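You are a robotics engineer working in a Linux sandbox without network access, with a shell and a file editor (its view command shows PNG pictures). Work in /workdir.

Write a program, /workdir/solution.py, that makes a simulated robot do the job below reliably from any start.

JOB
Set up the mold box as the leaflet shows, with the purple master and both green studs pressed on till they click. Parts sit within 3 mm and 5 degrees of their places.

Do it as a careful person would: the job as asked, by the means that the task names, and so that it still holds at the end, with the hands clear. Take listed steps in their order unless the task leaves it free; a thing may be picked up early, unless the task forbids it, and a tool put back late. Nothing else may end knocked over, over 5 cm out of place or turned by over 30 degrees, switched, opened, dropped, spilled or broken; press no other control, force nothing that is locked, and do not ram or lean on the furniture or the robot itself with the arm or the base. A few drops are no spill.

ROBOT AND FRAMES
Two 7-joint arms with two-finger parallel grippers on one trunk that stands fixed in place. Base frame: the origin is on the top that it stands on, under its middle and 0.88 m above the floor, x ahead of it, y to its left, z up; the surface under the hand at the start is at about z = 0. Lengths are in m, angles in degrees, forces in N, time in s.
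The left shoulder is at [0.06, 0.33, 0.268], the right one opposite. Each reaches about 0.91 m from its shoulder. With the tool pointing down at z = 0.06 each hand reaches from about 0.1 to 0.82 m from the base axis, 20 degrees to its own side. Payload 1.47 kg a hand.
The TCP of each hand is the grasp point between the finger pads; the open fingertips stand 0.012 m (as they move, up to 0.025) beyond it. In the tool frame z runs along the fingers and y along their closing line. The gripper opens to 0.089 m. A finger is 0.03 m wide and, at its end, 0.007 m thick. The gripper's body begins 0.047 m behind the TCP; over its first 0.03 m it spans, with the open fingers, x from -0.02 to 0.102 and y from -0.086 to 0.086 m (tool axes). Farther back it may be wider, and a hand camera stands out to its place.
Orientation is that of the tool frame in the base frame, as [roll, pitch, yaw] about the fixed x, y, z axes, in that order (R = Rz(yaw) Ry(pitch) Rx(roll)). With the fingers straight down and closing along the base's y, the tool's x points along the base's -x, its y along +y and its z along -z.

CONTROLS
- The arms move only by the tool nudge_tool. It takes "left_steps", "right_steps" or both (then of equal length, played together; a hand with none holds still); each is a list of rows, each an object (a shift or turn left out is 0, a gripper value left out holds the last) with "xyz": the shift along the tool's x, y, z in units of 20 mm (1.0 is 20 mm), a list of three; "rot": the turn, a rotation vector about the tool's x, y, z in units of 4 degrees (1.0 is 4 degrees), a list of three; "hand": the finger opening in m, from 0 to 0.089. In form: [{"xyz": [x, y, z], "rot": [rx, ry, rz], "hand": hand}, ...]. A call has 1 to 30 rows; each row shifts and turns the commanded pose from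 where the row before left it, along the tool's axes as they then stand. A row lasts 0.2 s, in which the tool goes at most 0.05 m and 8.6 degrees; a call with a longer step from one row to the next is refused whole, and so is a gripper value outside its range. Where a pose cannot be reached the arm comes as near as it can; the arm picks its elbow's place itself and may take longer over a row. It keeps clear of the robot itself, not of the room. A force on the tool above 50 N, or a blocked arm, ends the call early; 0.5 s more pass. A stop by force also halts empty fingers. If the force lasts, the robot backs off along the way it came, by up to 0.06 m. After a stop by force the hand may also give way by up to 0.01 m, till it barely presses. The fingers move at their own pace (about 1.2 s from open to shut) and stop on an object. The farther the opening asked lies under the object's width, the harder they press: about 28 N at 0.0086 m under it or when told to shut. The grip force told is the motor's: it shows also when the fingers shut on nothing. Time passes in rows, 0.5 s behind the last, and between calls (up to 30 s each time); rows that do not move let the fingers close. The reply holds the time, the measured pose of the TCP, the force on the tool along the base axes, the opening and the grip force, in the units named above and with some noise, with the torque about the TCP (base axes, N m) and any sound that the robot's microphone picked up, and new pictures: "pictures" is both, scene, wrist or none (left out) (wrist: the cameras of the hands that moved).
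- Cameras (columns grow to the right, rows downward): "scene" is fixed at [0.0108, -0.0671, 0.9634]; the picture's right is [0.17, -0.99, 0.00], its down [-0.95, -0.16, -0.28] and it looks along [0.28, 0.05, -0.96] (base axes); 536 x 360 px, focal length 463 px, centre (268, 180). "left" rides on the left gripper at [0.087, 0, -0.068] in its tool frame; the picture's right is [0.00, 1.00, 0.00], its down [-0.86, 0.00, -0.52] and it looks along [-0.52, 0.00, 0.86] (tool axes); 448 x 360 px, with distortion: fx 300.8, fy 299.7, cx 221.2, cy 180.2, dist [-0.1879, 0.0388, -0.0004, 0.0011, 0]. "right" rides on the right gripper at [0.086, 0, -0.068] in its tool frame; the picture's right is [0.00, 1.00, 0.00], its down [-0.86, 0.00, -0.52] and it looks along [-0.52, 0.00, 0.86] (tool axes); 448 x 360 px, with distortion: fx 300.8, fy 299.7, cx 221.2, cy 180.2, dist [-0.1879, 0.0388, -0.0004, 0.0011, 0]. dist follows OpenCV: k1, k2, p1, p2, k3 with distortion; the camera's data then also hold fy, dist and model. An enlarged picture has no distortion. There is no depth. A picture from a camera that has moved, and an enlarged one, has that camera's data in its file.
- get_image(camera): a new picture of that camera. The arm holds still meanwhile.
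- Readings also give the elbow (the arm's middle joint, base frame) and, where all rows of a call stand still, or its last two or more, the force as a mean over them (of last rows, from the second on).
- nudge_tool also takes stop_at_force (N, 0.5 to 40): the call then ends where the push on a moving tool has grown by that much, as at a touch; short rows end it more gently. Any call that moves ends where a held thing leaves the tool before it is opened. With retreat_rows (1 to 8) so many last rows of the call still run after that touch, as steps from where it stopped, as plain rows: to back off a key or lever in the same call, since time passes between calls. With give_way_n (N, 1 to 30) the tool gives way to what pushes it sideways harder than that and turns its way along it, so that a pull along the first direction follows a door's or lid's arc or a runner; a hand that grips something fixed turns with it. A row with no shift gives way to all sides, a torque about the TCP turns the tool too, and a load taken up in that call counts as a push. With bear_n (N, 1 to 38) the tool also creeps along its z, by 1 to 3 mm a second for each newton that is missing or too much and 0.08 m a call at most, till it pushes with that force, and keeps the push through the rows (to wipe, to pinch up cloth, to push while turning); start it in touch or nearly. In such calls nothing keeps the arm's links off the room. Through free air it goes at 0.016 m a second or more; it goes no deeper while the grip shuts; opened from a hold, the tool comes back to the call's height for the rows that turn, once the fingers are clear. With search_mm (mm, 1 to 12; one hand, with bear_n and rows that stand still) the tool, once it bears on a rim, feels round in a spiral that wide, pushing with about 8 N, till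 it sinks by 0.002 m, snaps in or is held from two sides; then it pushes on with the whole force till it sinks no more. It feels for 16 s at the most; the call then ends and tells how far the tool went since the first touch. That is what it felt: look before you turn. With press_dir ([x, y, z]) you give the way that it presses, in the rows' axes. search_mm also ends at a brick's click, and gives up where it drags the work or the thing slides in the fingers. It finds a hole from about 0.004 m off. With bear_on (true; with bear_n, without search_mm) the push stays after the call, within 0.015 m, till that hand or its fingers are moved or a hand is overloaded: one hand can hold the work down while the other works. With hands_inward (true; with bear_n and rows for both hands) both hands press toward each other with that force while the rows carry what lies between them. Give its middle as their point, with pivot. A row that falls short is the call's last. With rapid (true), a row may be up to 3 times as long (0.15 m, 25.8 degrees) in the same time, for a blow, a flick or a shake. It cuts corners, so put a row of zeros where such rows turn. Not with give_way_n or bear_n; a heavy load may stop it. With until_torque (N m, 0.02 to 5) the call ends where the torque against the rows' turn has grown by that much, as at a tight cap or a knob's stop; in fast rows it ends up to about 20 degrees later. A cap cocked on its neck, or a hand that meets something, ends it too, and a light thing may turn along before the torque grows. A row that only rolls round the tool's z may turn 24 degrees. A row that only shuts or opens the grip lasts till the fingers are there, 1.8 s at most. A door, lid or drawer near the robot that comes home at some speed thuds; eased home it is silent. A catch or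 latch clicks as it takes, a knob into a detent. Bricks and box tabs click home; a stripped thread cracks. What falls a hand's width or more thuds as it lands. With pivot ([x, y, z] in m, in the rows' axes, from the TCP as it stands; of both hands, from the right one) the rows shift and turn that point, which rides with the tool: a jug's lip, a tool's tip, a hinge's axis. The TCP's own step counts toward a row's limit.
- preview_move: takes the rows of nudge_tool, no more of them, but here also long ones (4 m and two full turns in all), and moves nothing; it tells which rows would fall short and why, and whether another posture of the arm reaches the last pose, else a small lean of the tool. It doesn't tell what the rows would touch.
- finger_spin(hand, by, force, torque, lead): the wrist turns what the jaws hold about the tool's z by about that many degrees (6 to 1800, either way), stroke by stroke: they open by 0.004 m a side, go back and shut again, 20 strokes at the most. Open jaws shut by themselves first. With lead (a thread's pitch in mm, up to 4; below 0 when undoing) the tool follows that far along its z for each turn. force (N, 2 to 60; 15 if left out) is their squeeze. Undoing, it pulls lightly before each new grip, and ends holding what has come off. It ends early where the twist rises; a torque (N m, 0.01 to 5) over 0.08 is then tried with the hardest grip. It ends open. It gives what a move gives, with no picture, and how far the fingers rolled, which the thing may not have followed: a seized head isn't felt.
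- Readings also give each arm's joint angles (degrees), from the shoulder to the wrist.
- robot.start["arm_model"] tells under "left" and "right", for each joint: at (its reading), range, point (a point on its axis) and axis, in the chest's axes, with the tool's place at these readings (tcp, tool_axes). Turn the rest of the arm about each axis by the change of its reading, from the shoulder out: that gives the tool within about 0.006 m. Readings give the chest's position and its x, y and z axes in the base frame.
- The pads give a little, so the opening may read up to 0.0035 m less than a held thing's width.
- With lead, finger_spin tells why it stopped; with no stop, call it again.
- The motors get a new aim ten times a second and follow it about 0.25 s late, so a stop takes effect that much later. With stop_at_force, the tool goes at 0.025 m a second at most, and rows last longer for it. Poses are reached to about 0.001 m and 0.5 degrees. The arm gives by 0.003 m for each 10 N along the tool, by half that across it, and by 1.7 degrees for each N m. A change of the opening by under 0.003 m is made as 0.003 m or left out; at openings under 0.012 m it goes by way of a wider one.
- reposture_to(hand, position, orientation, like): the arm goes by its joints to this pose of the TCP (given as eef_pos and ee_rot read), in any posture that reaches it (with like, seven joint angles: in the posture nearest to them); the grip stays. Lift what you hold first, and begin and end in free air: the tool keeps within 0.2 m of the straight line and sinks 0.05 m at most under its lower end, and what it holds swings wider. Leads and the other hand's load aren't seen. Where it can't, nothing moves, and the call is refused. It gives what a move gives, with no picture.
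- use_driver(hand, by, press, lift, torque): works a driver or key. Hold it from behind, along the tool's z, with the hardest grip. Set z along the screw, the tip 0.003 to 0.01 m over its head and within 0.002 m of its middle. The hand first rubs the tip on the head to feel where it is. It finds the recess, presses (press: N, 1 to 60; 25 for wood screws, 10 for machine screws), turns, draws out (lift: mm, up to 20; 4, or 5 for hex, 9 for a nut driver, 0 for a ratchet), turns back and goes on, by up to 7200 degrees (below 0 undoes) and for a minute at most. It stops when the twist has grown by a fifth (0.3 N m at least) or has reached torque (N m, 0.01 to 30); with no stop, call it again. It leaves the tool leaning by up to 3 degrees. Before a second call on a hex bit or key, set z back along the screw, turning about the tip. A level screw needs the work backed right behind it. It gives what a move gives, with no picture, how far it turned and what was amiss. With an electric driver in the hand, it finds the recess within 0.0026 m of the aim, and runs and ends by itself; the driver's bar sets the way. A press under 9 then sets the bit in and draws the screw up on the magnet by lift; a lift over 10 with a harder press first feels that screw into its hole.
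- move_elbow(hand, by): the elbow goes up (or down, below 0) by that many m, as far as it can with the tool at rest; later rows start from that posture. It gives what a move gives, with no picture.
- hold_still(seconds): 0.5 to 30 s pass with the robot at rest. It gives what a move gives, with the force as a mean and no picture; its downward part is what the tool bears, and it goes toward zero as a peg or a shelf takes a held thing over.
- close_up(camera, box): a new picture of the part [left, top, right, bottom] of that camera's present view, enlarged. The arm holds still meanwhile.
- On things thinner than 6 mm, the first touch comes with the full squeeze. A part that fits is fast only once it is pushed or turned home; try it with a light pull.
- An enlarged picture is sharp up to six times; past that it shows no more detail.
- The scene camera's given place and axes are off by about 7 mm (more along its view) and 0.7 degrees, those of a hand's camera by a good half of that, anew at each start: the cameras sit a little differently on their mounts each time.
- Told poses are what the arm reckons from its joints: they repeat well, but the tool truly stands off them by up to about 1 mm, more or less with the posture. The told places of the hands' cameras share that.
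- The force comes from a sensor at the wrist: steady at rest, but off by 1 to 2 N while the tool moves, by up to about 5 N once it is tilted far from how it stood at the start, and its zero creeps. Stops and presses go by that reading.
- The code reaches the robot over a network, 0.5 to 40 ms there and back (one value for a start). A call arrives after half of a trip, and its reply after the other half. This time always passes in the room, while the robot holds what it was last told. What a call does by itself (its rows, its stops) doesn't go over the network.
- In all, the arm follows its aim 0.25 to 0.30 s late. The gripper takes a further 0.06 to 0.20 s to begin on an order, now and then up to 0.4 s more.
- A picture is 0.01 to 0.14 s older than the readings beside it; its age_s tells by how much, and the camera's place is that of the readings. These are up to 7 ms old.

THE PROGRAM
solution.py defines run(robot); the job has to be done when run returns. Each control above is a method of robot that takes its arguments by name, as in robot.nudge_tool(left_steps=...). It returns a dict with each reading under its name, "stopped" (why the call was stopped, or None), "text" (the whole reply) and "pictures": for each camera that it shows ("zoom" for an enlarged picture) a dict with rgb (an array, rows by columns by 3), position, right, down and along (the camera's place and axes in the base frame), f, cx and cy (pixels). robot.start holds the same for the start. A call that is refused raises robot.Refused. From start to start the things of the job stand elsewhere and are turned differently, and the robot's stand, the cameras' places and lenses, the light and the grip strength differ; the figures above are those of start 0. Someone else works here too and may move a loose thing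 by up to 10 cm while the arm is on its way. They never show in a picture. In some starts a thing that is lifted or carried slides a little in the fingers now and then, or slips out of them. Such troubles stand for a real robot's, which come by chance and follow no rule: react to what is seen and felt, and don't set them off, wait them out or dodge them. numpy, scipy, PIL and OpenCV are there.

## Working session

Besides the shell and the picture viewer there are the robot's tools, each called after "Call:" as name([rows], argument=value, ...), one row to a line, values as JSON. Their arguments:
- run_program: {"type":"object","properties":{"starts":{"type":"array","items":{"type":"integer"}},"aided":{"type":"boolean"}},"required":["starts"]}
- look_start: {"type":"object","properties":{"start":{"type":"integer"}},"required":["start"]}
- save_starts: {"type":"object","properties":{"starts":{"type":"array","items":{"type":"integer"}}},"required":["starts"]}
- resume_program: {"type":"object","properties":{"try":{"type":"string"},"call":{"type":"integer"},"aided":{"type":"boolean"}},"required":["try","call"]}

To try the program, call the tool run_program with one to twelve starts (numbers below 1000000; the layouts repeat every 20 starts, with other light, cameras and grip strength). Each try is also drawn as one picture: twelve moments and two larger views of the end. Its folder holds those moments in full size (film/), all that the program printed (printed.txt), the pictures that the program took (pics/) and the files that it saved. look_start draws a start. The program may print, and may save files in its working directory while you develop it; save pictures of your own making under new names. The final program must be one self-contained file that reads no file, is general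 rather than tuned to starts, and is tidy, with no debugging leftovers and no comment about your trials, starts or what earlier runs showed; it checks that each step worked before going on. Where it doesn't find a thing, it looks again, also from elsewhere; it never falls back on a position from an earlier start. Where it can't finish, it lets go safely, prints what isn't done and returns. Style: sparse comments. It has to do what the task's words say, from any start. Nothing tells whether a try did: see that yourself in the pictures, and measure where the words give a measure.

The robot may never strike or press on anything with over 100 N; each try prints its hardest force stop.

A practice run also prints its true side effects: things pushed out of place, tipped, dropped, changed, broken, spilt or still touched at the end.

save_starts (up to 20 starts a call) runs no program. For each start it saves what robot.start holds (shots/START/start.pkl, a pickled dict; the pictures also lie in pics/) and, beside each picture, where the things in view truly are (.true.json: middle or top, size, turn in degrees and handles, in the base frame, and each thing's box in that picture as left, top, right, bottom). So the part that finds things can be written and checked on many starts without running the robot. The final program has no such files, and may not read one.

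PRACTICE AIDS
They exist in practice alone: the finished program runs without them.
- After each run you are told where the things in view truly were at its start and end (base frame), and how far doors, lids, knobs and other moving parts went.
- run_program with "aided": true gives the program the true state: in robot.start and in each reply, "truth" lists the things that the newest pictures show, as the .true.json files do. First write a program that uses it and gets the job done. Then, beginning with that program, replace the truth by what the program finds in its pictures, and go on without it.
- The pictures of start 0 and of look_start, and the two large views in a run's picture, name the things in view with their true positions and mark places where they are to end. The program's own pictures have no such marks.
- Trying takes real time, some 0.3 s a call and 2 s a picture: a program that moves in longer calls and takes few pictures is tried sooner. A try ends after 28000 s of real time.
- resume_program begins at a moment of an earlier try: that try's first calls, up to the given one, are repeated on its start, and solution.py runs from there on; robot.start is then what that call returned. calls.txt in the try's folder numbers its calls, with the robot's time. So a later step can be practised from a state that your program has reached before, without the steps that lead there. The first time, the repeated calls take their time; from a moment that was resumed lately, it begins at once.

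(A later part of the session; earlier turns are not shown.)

```bash
cd /workdir/dev; cat src/1_geometry.py src/2_arm.py
```

```text
"""Sets up the mold box: master, both studs, blue walls, orange walls, in the leaflet's order."""
import contextlib
import copy
import itertools
import math

import cv2
import numpy as np
from scipy.optimize import least_squares
from scipy.sparse.csgraph import dijkstra
from scipy.spatial.transform import Rotation

BOARD_HALF = np.array([0.1, 0.29])
BOARD_TOP = 0.009
BASE_HALF = 0.066
BASE_HEIGHT = 0.018
GROOVE_DEPTH = 0.006
PIN_HEIGHT = 0.008
CLUTTER_TOP = 0.078
HALF = {'master': (0.019, 0.019, 0.014), 'stud': (0.007, 0.007, 0.009),
        'blue': (0.06, 0.003, 0.027), 'orange': (0.06, 0.003, 0.027)}
COUNT = {'master': 1, 'stud': 2, 'blue': 2, 'orange': 2}
WALLS = ('blue', 'orange')
NAMES = {'master': 'master', 'stud': 'stud', 'blue': 'blue wall', 'orange': 'orange wall'}
TIP_HEIGHT = {'master': 0.012, 'stud': 0.0025, 'blue': 0.03, 'orange': 0.03}
# Along and across a wall.
FEELING = 0.001 * np.array([(0, 0), (0, 2), (0, -2), (0, 0), (2.5, 0), (-2.5, 0), (0, 3.5), (0, -3.5), (0, 0), (5, 0), (-5, 0), (0, 0)])
# In the base's frame: origin in the middle of its top, x toward a blue dot.
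DOTS = np.array([[0.055, 0, 0], [0, 0.055, 0], [-0.055, 0, 0], [0, -0.055, 0]])
STUD_PINS = ((0.025, -0.025), (-0.025, 0.025))
BY_FACES = 0.02  # openings under this hold a wall by its faces
CAMERA = np.array([0.087, 0, -0.068])
SIGHT_ANGLE = 24


class Setback(Exception):
    """A step went wrong and may be tried again."""


class Unreachable(Setback):
    """No safe posture or way was found; nothing has moved."""


class Slipped(Setback):
    def __init__(self, arm, part):
        super().__init__(f'the {NAMES[part.kind]} slipped out of the fingers')
        self.arm, self.part = arm, part


class GiveUp(Exception):
    """The job cannot be finished."""


def turn(axis, degrees):
    return Rotation.from_euler(axis, degrees, degrees=True).as_matrix()


def pose(p=(0, 0, 0), R=np.eye(3)):
    T = np.eye(4)
    T[:3, :3], T[:3, 3] = R, p
    return T


def level(x, y, z, yaw=0.0):
    return pose((x, y, z), turn('z', yaw))


PLAN = ([('master', level(0, 0, HALF['master'][2]))] + [('stud', level(x, y, HALF['stud'][2])) for x, y in STUD_PINS]
        + [('blue', level(x, 0, HALF['blue'][2] - GROOVE_DEPTH, 90)) for x in (0.04, -0.04)]
        + [('orange', level(0, y, HALF['orange'][2] - GROOVE_DEPTH)) for y in (0.04, -0.04)])


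def nudged(values):
    return pose(values[:3], Rotation.from_rotvec(values[3:]).as_matrix())


def moved(T, shift):
    return pose(T[:3, 3] + shift, T[:3, :3])


def at_height(T, z):
    return pose((T[0, 3], T[1, 3], z), T[:3, :3])


def carry(T, points):
    return np.asarray(points) @ T[:3, :3].T + T[:3, 3]


def azimuth(v):
    return math.degrees(math.atan2(v[1], v[0]))


def angle_between(a, b):
    return math.degrees(math.atan2(np.linalg.norm(np.cross(a, b)), np.dot(a, b)))


def tilt_of(T):
    return angle_between(T[:3, 2], (0, 0, 1))


def wrap(degrees, period=360):
    return (degrees + period / 2) % period - period / 2


def tool_at(point, heading, tilt=0.0, offset=(0, 0, 0)):
    """Tool pose that has `offset` at `point`; the camera faces `heading` and rises with `tilt`."""
    R = turn('z', heading + 180) @ turn('y', tilt) @ np.diag([-1.0, 1.0, -1.0])
    return pose(np.asarray(point) - R @ offset, R)


def tip_reach(opening):
    return -0.0299 + math.sqrt(0.055 ** 2 - (opening / 2 - 0.009) ** 2)


def pad_hold(corners, width):
    """How far within the pads' edges the worse contact lies, for a part's corners in the tool's frame."""
    contacts = np.array([corners[y > y.max() - 0.0002].mean(0) for y in (corners[:, 1], -corners[:, 1])])
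    return min(tip_reach(width) - contacts[:, 2].max(), 0.015 - np.abs(contacts[:, 0]).max())


def finger_spheres(opening):
    tip, side, rows = tip_reach(opening), opening / 2, []
    for back, r, n in ((0.0035, 0.0035, 5), (0.011, 0.005, 4), (0.02, 0.006, 3), (0.03, 0.007, 3), (0.04, 0.009, 2)):
        rows += [(x, side + r, tip - back, r) for x in np.linspace(r - 0.015, 0.015 - r, n)]
    rows += [(x, side + y, tip - 0.001, 0.001) for x in (-0.014, 0.014) for y in (0.001, 0.006)]
    for x in (-0.007, 0.007):
        rows += [(x, side + 0.013, tip - 0.048, 0.012), (x, side + 0.024, tip - 0.061, 0.013),
                 (x, 0.6 * side + 0.035, -0.065, 0.016)]
    return np.vstack([rows, np.multiply(rows, [1, -1, 1, 1])])


BODY_SPHERES = np.array([[0, 0.022, -0.077, 0.031], [0, -0.022, -0.077, 0.031], [0, 0, -0.115, 0.048],
                         [-0.035, 0, -0.1, 0.028], [0.088, 0, -0.075, 0.028], [0.055, 0, -0.1, 0.025]])


def solid(T, half, rounding=0.0):
    return T, np.array(half, float), rounding


def block(frame, x, y, z):
    low, high = np.transpose([x, y, z])
    return solid(frame @ pose((low + high) / 2), (high - low) / 2)


def post(x, y, top, radius):
    return solid(pose((x, y, top / 2)), (radius, radius, top / 2), radius)


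def distance(solids, points):
    """Signed distance from each point to the nearest of some boxes with rounded upright edges."""
    if not solids:
        return np.ones(points.shape[:-1])
    frames, half, rounding = (np.array(column) for column in zip(*solids))
    axes = frames[:, :3, :3]
    local = (points.reshape(-1, 3) @ np.hstack(axes)).reshape(-1, len(solids), 3)
    q = np.abs(local - np.einsum('sj,sjk->sk', frames[:, :3, 3], axes)) - half
    x, y, z = q[..., 0] + rounding, q[..., 1] + rounding, q[..., 2]
    side = np.hypot(np.maximum(x, 0), np.maximum(y, 0)) + np.minimum(np.maximum(x, y), 0) - rounding
    d = np.hypot(np.maximum(side, 0), np.maximum(z, 0)) + np.minimum(np.maximum(side, z), 0)
    return d.min(1).reshape(points.shape[:-1])


def sphere_gap(solids, spheres, T=np.eye(4)):
    return np.min(distance(solids, carry(T, spheres[:, :3])) - spheres[:, 3])


STAND = [post(0, 0, 1.2, 0.03), post(0, 0, 0.07, 0.057), block(pose(), (0, 0.062), (-0.022, 0.022), (0, 0.125)),
         block(pose(), (-0.1, 0.1), (-0.13, 0.13), (0.78, 1.2)), post(0.06, 0.33, 0.25, 0.066), post(0.06, -0.33, 0.25, 0.066)]


def room_solids(board):
    """Keep-out zones for the leaflet, the machines and the walls round the board."""
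    here = pose((board[0, 3], board[1, 3], 0))
    leaflet = here @ pose((0.121, -0.07, 0), turn('y', 29))
    return [block(leaflet, (0, 0.2), (-0.235, 0.235), (0, 0.32)),
            solid(here @ pose((0.183, 0.22, 0)), (0.073, 0.077, 0.072), 0.045),
            solid(here @ pose((0.183, 0.22, 0)), (0.046, 0.05, 0.096), 0.035),
            block(here, (0.04, 0.27), (-0.58, -0.297), (0, 0.103)),
            block(here, (0.005, 0.1), (-0.5, -0.36), (0, 0.04)),
            block(here, (0.0, 0.3), (0.35, 0.6), (0, 0.05)),
            block(here, (0.03, 0.3), (0.38, 0.6), (0, 0.395)),
            block(here, (0.225, 1), (-2, 2), (0.42, 2)),
            block(here, (-1, 1), (0.522, 1), (-1, 2)), block(here, (0.385, 1), (-2, 2), (-1, 2))]


def outline_points(kind):
    """Points whose convex hull is the part, about its middle, with z toward its top."""
    x, y, z = HALF[kind]
    if kind in WALLS:
        bevel = 0.002
        return np.array([(i * a, j * y, h) for i in (-1, 1) for j in (-1, 1) for a, h in ((x, -z), (x, z - bevel), (x - bevel, z))])
    edge = 0.005
    arc = np.linspace(0, np.pi / 2, 7)
    rings = [(x, -z)] + list(zip(x - edge + edge * np.cos(arc), z - edge + edge * np.sin(arc)))
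    around = np.linspace(0, 2 * np.pi, 40, endpoint=False)
    return np.array([(r * math.cos(a), r * math.sin(a), h) for r, h in rings for a in around])


OUTLINES = {kind: outline_points(kind) for kind in HALF}


class Part:
    def __init__(self, kind, T):
        self.kind, self.T, self.seat, self.drift = kind, T, None, 0.0
        self.failed_grasps, self.tries = [], 0

    @property
    def p(self):
        return self.T[:3, 3]

    @property
    def bottom(self):
        return carry(self.T, OUTLINES[self.kind])[:, 2].min()

    @property
    def upright(self):
        return tilt_of(self.T) < (15 if self.kind in WALLS else 8)

    @property
    def astray(self):
        """Whether a wall is neither in its seat nor standing on the board."""
        return self.kind in WALLS and self.seat is None and not (self.upright and self.bottom < BOARD_TOP + 0.006)

    def sit(self, base, seat, drift=0.0):
        """Counts the part as in its seat, off by `drift` along its groove."""
        self.T, self.seat, self.drift = base @ seat @ pose((drift, 0, 0)), seat, drift

    def solid(self):
        return solid(self.T, HALF[self.kind], 0 if self.kind in WALLS else HALF[self.kind][0])

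    def spheres(self, T):
        if self.kind in WALLS:
            return np.array([(*carry(T, (x, 0, z)), 0.009) for x in np.linspace(-0.053, 0.053, 6) for z in (-0.02, 0.02)])
        return np.array([(*T[:3, 3], 1.15 * max(HALF[self.kind]))])


def footing(part):
    """How far the part is from resting on the table, the board, the base or what is seated on that."""
    top = BOARD_TOP + BASE_HEIGHT
    higher = np.array([0, 1, 2]) * HALF['blue'][2] - GROOVE_DEPTH if part.kind in WALLS else []
    return min(np.r_[0, BOARD_TOP, top + np.r_[0, 2 * HALF['master'][2], higher]] - part.bottom, key=abs)


def squared(R, axis, wanted):
    """R after the least turn that brings `axis` onto `wanted`."""
    return Rotation.align_vectors([wanted], [axis])[0].as_matrix() @ R


def settled(part):
    """A measured pose, with the tilt and height that the part's support leaves it."""
    R = part.T[:3, :3]
    for axis in R.T[1:] if part.kind in WALLS else R.T[2:]:
        if abs(axis[2]) > 0.988:
            R = squared(R, axis, (0, 0, axis[2]))
        elif abs(axis[2]) < 0.15 and part.kind not in WALLS:
            R = squared(R, axis, axis * (1, 1, 0))
    miss = footing(Part(part.kind, pose(part.p, R)))
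    return pose(part.p + (0, 0, miss if abs(miss) < 0.003 else 0), R)


def between_pads(kind, T, opening):
    """A part's pose in the tool's frame once the pads have centred and squared it."""
    R = T[:3, :3]
    axis = R[:, 1] if kind in WALLS and opening < BY_FACES else R[:, 2]
    if kind not in WALLS:
        R = squared(R, axis, axis * ((0, 1, 0) if abs(axis[1]) > 0.7 else (1, 0, 1)))
    elif opening < BY_FACES or abs(axis[1]) > 0.99:
        R = squared(R, axis, axis * (0, 1, 0))
    return pose(T[:3, 3] * (1, 0, 1), R)


def spin(axis, angles):
    K = np.cross(np.eye(3), axis)
    return np.eye(3) + np.sin(angles)[:, None, None] * K + (1 - np.cos(angles))[:, None, None] * (K @ K)


class Chain:
    """Kinematics of one arm, for many postures at once."""
    PLAIN = np.radians([[-110, -96, -120, 20, -136, -2, -180], [150, 90, 120, 182, 136, 165, 180]])

    def __init__(self, model, chest):
        self.at = np.radians(model['at'])
        low, high = np.radians(model['range']).T
        self.low, self.high = np.maximum(low, self.PLAIN[0]), np.minimum(high, self.PLAIN[1])
        self.points = carry(chest, model['point'])
        self.axes = np.array(model['axis']) @ chest[:3, :3].T
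        self.axes /= np.linalg.norm(self.axes, axis=1, keepdims=True)
        self.tool = chest @ pose(model['tcp'], Rotation.from_matrix(np.transpose(model['tool_axes'])).as_matrix())

    def forward(self, q):
        R, t = np.eye(3)[None], np.zeros((len(q), 3))
        points, axes = np.empty((2, len(q), 7, 3))
        for i in range(7):
            points[:, i], axes[:, i] = R @ self.points[i] + t, R @ self.axes[i]
            R = R @ spin(self.axes[i], q[:, i] - self.at[i])
            t = points[:, i] - R @ self.points[i]
        T = np.tile(np.eye(4), (len(q), 1, 1))
        T[:, :3, :3], T[:, :3, 3] = R, t
        return points, axes, T @ self.tool

    def solve(self, q, goal, rounds):
        """Postures near q that reach the goals, and how freely the tool can move there (below 0: not reached)."""
        for _ in range(rounds):
            points, axes, T = self.forward(q)
            twist = Rotation.from_matrix(goal[:, :3, :3] @ T[:, :3, :3].transpose(0, 2, 1)).as_rotvec()
            error = np.hstack([goal[:, :3, 3] - T[:, :3, 3], 0.2 * twist])
            J = np.concatenate([np.cross(axes, T[:, None, :3, 3] - points), 0.2 * axes], 2)
            gram = J.transpose(0, 2, 1) @ J
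            step = (J @ np.linalg.solve(gram + 1e-4 * np.eye(6), error[..., None]))[..., 0]
            q = q + step / np.maximum(1, np.abs(step).max(1, keepdims=True) / 0.5)
        ease = np.sqrt(np.abs(np.linalg.eigvalsh(gram)[:, 0]))
        return q, np.where(np.linalg.norm(error, axis=1) < 5e-4, ease, -1)

    def margin(self, q):
        return np.degrees(np.minimum(q - self.low, self.high - q).min(1))

    def spheres(self, q, tool_spheres):
        """Centres and radii of spheres that cover the arm: five at the shoulder, thirteen to the wrist, then the hand's."""
        P, A, T = self.forward(q)
        shoulder, elbow, wrist = P[:, 1], P[:, 3], P[:, 4]
        along = A[:, 4] * np.sign(np.sum(A[:, 4] * (wrist - elbow), 1, keepdims=True))
        links = [(shoulder + d * A[:, 1], 0.062) for d in (-0.04, 0.04)]
        links += [(shoulder + t * (P[:, 2] - shoulder), 0.062) for t in (0, 0.33, 0.66, 1)]
        for side in (-1, 1):
            links += [(elbow + side * 0.05 * A[:, 3], 0.068), (wrist - 0.27 * along + side * 0.05 * A[:, 3], 0.062)]
            links += [(wrist - 0.08 * along + side * 0.045 * A[:, 5], 0.044), (wrist + side * 0.04 * A[:, 5], 0.052)]
        links += [(wrist - d * along, 0.052) for d in (0.25, 0.2, 0.15, 0)]
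        links += [(T[:, :3, 3] - d * T[:, :3, 2], 0.05) for d in (0.16, 0.2, 0.245)]
        tool = tool_spheres[:, :3] @ T[:, :3, :3].transpose(0, 2, 1) + T[:, None, :3, 3]
        centres = np.concatenate([np.stack([c for c, _ in links], 1), tool], 1)
        return centres, np.r_[[r for _, r in links], tool_spheres[:, 3]]


class Link:
    """The line to the robot; keeps the newest readings and counts the parts heard to click home."""

    def __init__(self, robot):
        self.robot, self.readings, self.clicks = robot, robot.start, 0

    def call(self, name, **arguments):
        try:
            reply = getattr(self.robot, name)(**arguments)
        except self.robot.Refused as refusal:
            raise Unreachable(f'{name} was refused: {refusal}') from None
        if 'left_eef_pos' in reply:
            self.readings = reply
        heard = str(reply.get('heard'))
        self.clicks += heard.count('snap') - heard.count('pop')
        return reply


class Arm:
    SEEDS = np.radians([[-30, -50, -60, 70, -120, 10, -170], [110, 50, 60, 165, 120, 110, 170]])
    EFFORT = np.array([1.1, 1.4, 1.1, 1.1, 0.8, 0.8, 0.25])
    REST = np.radians([0, -40, 0, 80, 0, 100, -150])

    def __init__(self, link, side):
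        start = link.readings
        chest = pose(start['chest position'], Rotation.from_matrix(np.transpose(start['chest axes'])).as_matrix())
        self.link, self.side, self.chain = link, side, Chain(start['arm_model'][side], chest)
        self.aim = self.pose
        # Folded tight, an arm swings its elbow out by itself, and the left one stands next to a wall.
        self.walled = side == 'left'
        self.mount, self.gains, self.calibrated = pose(), None, False
        self.held, self.in_hand = None, None
        self.other = None
        self.random = np.random.default_rng(1)

    def reading(self, name):
        return self.link.readings[f'{self.side}_{name}']

    @property
    def pose(self):
        return pose(self.reading('eef_pos'), turn('xyz', self.reading('ee_rot')))

    @property
    def joints(self):
        return np.radians(self.reading('joint angles'))

    @property
    def opening(self):
        return self.reading('grip_width')

    @property
    def force(self):
        return np.array(self.reading('force'))

    def command(self, name, **arguments):
        reply = self.link.call(name, **arguments)
        if self.held and ('left the tool' in (reply['stopped'] or '') or self.opening < 0.002):
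            part, self.held, self.aim = self.held, None, self.pose
            raise Slipped(self, part)
        return reply

    def nudge(self, rows, **options):
        return self.command('nudge_tool', **{f'{self.side}_steps': rows}, **options)

    def tool_spheres(self, opening=None):
        rows = [BODY_SPHERES, finger_spheres(self.opening if opening is None else opening)]
        if self.held:
            sag = 0.012 if self.held.kind in WALLS else 0
            rows.append(self.held.spheres(moved(self.in_hand, (0, 0, sag))))
        return np.vstack(rows)

    def clearance(self, q, solids, tool_spheres, other_q):
        centres, radii = self.chain.spheres(q, tool_spheres)
        others, other_radii = self.other.chain.spheres(other_q[None], self.other.tool_spheres()[::3])
        room = distance(solids, centres[:, 4:]) - radii[4:]
        across = np.linalg.norm(centres[:, :, None] - others[0], axis=-1) - radii[:, None] - other_radii - 0.01
        own = np.linalg.norm(centres[:, 18:, None] - centres[:, None, :5], axis=-1) - radii[18:, None] - radii[:5]
        return np.minimum.reduce([room.min(1), across.min((1, 2)), own.min((1, 2))])

    def postures(self, paths, solids, other_q, tries=14):
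        """For each path of tool poses, the best posture to begin it in and that posture's merit."""
        goals = np.repeat(np.array(paths), tries, 0)
        seeds = self.random.uniform(*self.SEEDS, (len(goals), 7))
        seeds[::tries] = self.joints
        first, _ = self.chain.solve(seeds, goals[:, 0], 25)
        middle = (self.chain.low + self.chain.high) / 2
        q = first = (first - middle + np.pi) % (2 * np.pi) - np.pi + middle
        gap, margin, ease, fold = np.full((4, len(q)), [[0.035], [25.0], [0.06], [0.0]])
        for i in range(goals.shape[1]):
            q, freedom = self.chain.solve(q, goals[:, i], 6)
            gap = np.minimum(gap, self.clearance(q, solids, BODY_SPHERES, other_q))
            margin, ease = np.minimum(margin, self.chain.margin(q)), np.minimum(ease, freedom)
            fold = np.maximum(fold, np.degrees(q[:, 3]) - 166)
        merit = gap / 0.035 + margin / 50 + ease / 0.12 - 0.15 * np.linalg.norm((first - self.joints) * self.EFFORT, axis=1)
        merit -= 0.5 * np.maximum(0, np.abs(first[:, 2]) - 1.2) + 0.5 * np.maximum(0, np.abs(first[:, 0] - 0.7) - 1.3)
        merit -= 0.3 * self.walled * fold + 2 * np.maximum(0, -1.05 - first[:, 1])
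        merit = np.where((gap > 0.003) & (margin > 4) & (ease > 0.015), merit, -np.inf).reshape(len(paths), tries)
        best = merit.argmax(1) + tries * np.arange(len(paths))
        return first[best], merit.max(1)

    def route(self, goal, solids):
        """Postures to pass through, from a lazily checked random road map."""
        start, tool_spheres = self.joints, self.tool_spheres()

        def gap(q):
            return self.clearance(q, solids, tool_spheres, self.other.joints)

        need = min(0.015, gap(np.array([start, goal])).min() - 0.003)
        between = np.linspace(start, goal, 5).repeat(4, 0)
        higher = self.chain.forward(between)[2]
        higher[:, 2, 3] = np.maximum(higher[:, 2, 3], higher[[0, -1], 2, 3].min()) + np.tile([0.012, 0.03, 0.07, 0.14], 5)
        raised = self.chain.solve(between, higher, 8)[0]
        flattest = max(-0.6, higher[:, 2, 2].max() + 0.1)
        for count, spread in ((0, 0), (60, 0.25), (120, 0.5), (200, 0.9)):
            nodes = start + self.random.random((count, 1)) * (goal - start) + self.random.normal(0, spread, (count, 7))
            nodes = np.vstack([raised, nodes[self.chain.forward(nodes)[2][:, 2, 2] < flattest]])
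            nodes = np.vstack([start, goal, nodes[(self.chain.margin(nodes) > 6) & (gap(nodes) > need + 0.004)]])
            cost = np.linalg.norm((nodes[:, None] - nodes) * self.EFFORT, axis=-1) + 0.15
            checked = set()
            for _ in range(150):
                before = dijkstra(cost, indices=1, return_predecessors=True)[1]
                if before[0] < 0:
                    break
                way = [0]
                while way[-1] != 1:
                    way.append(before[way[-1]])
                for a, b in zip(way, way[1:]):
                    steps = 3 + int(np.abs(nodes[a] - nodes[b]).max() / 0.06)
                    if (a, b) not in checked and gap(np.linspace(nodes[a], nodes[b], steps)).min() < need:
                        cost[a, b] = cost[b, a] = np.inf
                        break
                    checked.add((a, b))
                else:
                    return nodes[way]
        raise Unreachable(f'no free way for the {self.side} arm')

    def travel(self, goal, solids, T=None):
        way = self.route(goal, solids)
        # A move by the joints shakes a stud that is not held by its sides.
        shaky = self.held is not None and self.held.kind == 'stud' and self.opening > 2 * HALF['stud'][0] + 0.001
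        stops = []
        for a, b in zip(way, way[1:]):
            legs = 1 + int((3 if shaky else 1) * np.max(np.abs(b - a) / np.radians([45, 35, 45, 45, 70, 60, 130])))
            stops += list(np.linspace(a, b, legs + 1)[1:])
        poses = self.chain.forward(np.array(stops))[2]
        if T is not None:
            poses[-1] = T
        for q, target in zip(stops, poses):
            if shaky:
                self.slide(target, 0.02)
                if np.abs(self.joints - q).max() < 0.35 and np.abs(self.pose - target).max() < 0.02:
                    continue
            angles = Rotation.from_matrix(target[:3, :3]).as_euler('xyz', degrees=True)
            reply = self.command('reposture_to', hand=self.side, position=target[:3, 3].tolist(),
                                 orientation=angles.tolist(), like=np.degrees(q).tolist())
            self.aim = self.pose if reply['stopped'] else target
            if reply['stopped'] or np.abs(self.joints - q).max() > 0.6:
                raise Setback(f"the {self.side} arm did not get there: {reply['stopped']}")

    def preview(self, path):
        """Asks the robot whether it could follow some straight moves from here."""
        shifts = np.diff([T[:3, 3] for T in (self.aim, *path)], axis=0) @ self.aim[:3, :3]
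        rows = [{'xyz': (shift / 0.04).tolist()} for shift in shifts.repeat(2, 0)]
        if rows and 'fall short' in self.link.call('preview_move', **{f'{self.side}_steps': rows})['text']:
            raise Unreachable(f'the {self.side} hand would fall short')

    def slide(self, T, step=0.03, stop=None):
        """Straight move. With `stop` it ends at a touch of that force, and tells whether it did."""
        while True:
            start = self.aim
            shift = T[:3, 3] - start[:3, 3]
            twist = Rotation.from_matrix(start[:3, :3].T @ T[:3, :3]).as_rotvec()
            count = max(1, math.ceil(np.linalg.norm(shift) / step), math.ceil(np.linalg.norm(twist) / 0.12))
            rows, aim = [], start
            for _ in range(min(count, 30)):
                local = aim[:3, :3].T @ shift / count
                rows.append({'xyz': (local / 0.02).tolist(), 'rot': (np.degrees(twist) / count / 4).tolist()})
                aim = aim @ nudged(np.r_[local, twist / count])
            reply = self.nudge(rows, stop_at_force=stop) if stop else self.nudge(rows)
            self.aim = aim
            if reply['stopped']:
                if not stop or 'force' not in reply['stopped']:
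                    self.aim = self.pose
                    raise Setback(f"the {self.side} hand was stopped: {reply['stopped']}")
                done = (self.pose[:3, 3] - start[:3, 3]) @ shift / max(shift @ shift, 1e-9)
                self.aim = moved(aim, start[:3, 3] + done * shift - aim[:3, 3])
                return True
            if count <= 30:
                return False

    def go(self, T, step=0.03, stop=None):
        """Straight move that has to arrive."""
        touched = self.slide(T, step, stop)
        miss = T[:3, 3] - self.pose[:3, 3]
        if not touched and 0.0015 < np.linalg.norm(miss) < 0.015:
            self.aim = moved(self.aim, -miss)
            touched = self.slide(T, step, stop)
        if touched or np.linalg.norm(T[:3, 3] - self.pose[:3, 3]) > 0.004:
            raise Setback(f'the {self.side} hand ' + ('met something on its way' if touched else 'fell short'))

    def rise(self, z, step=0.03):
        if self.aim[2, 3] < z:
            self.slide(at_height(self.aim, z), step)

    def grip(self, opening):
        self.nudge([{'hand': opening}])

    def feel_for_hole(self):
        down = -self.aim[2, :3]
        self.nudge([{'xyz': [0, 0, 0]}] * 3, bear_n=8, search_mm=5, press_dir=down.tolist())
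        self.aim = pose(self.pose[:3, 3], self.aim[:3, :3])

    def look(self, point=None, radius=None):
        """A picture of the hand's camera; with a point, enlarged round it."""
        if point is None:
            picture = self.link.call('get_image', camera=self.side)['pictures'][self.side]
        else:
            lens = self.link.robot.start['pictures'][self.side]
            height, width = lens['rgb'].shape[:2]
            eye = self.pose @ pose(CAMERA, turn('y', -31.2) @ turn('z', 90)) @ self.mount
            local = carry(np.linalg.inv(eye), point)
            u, v = Lens(lens).pixels(local[None])[0]
            half_v = np.clip(lens['f'] * radius / local[2], height / 12, height / 2)
            half_u = half_v * width / height
            u, v = np.clip(u, half_u, width - half_u), np.clip(v, half_v, height - half_v)
            box = [int(round(x)) for x in (u - half_u, v - half_v, u + half_u, v + half_v)]
            picture = self.link.call('close_up', camera=self.side, box=box)['pictures']['zoom']
        if self.gains is None:
            self.gains = white_balance(picture['rgb'])
        return View(picture, self)
```

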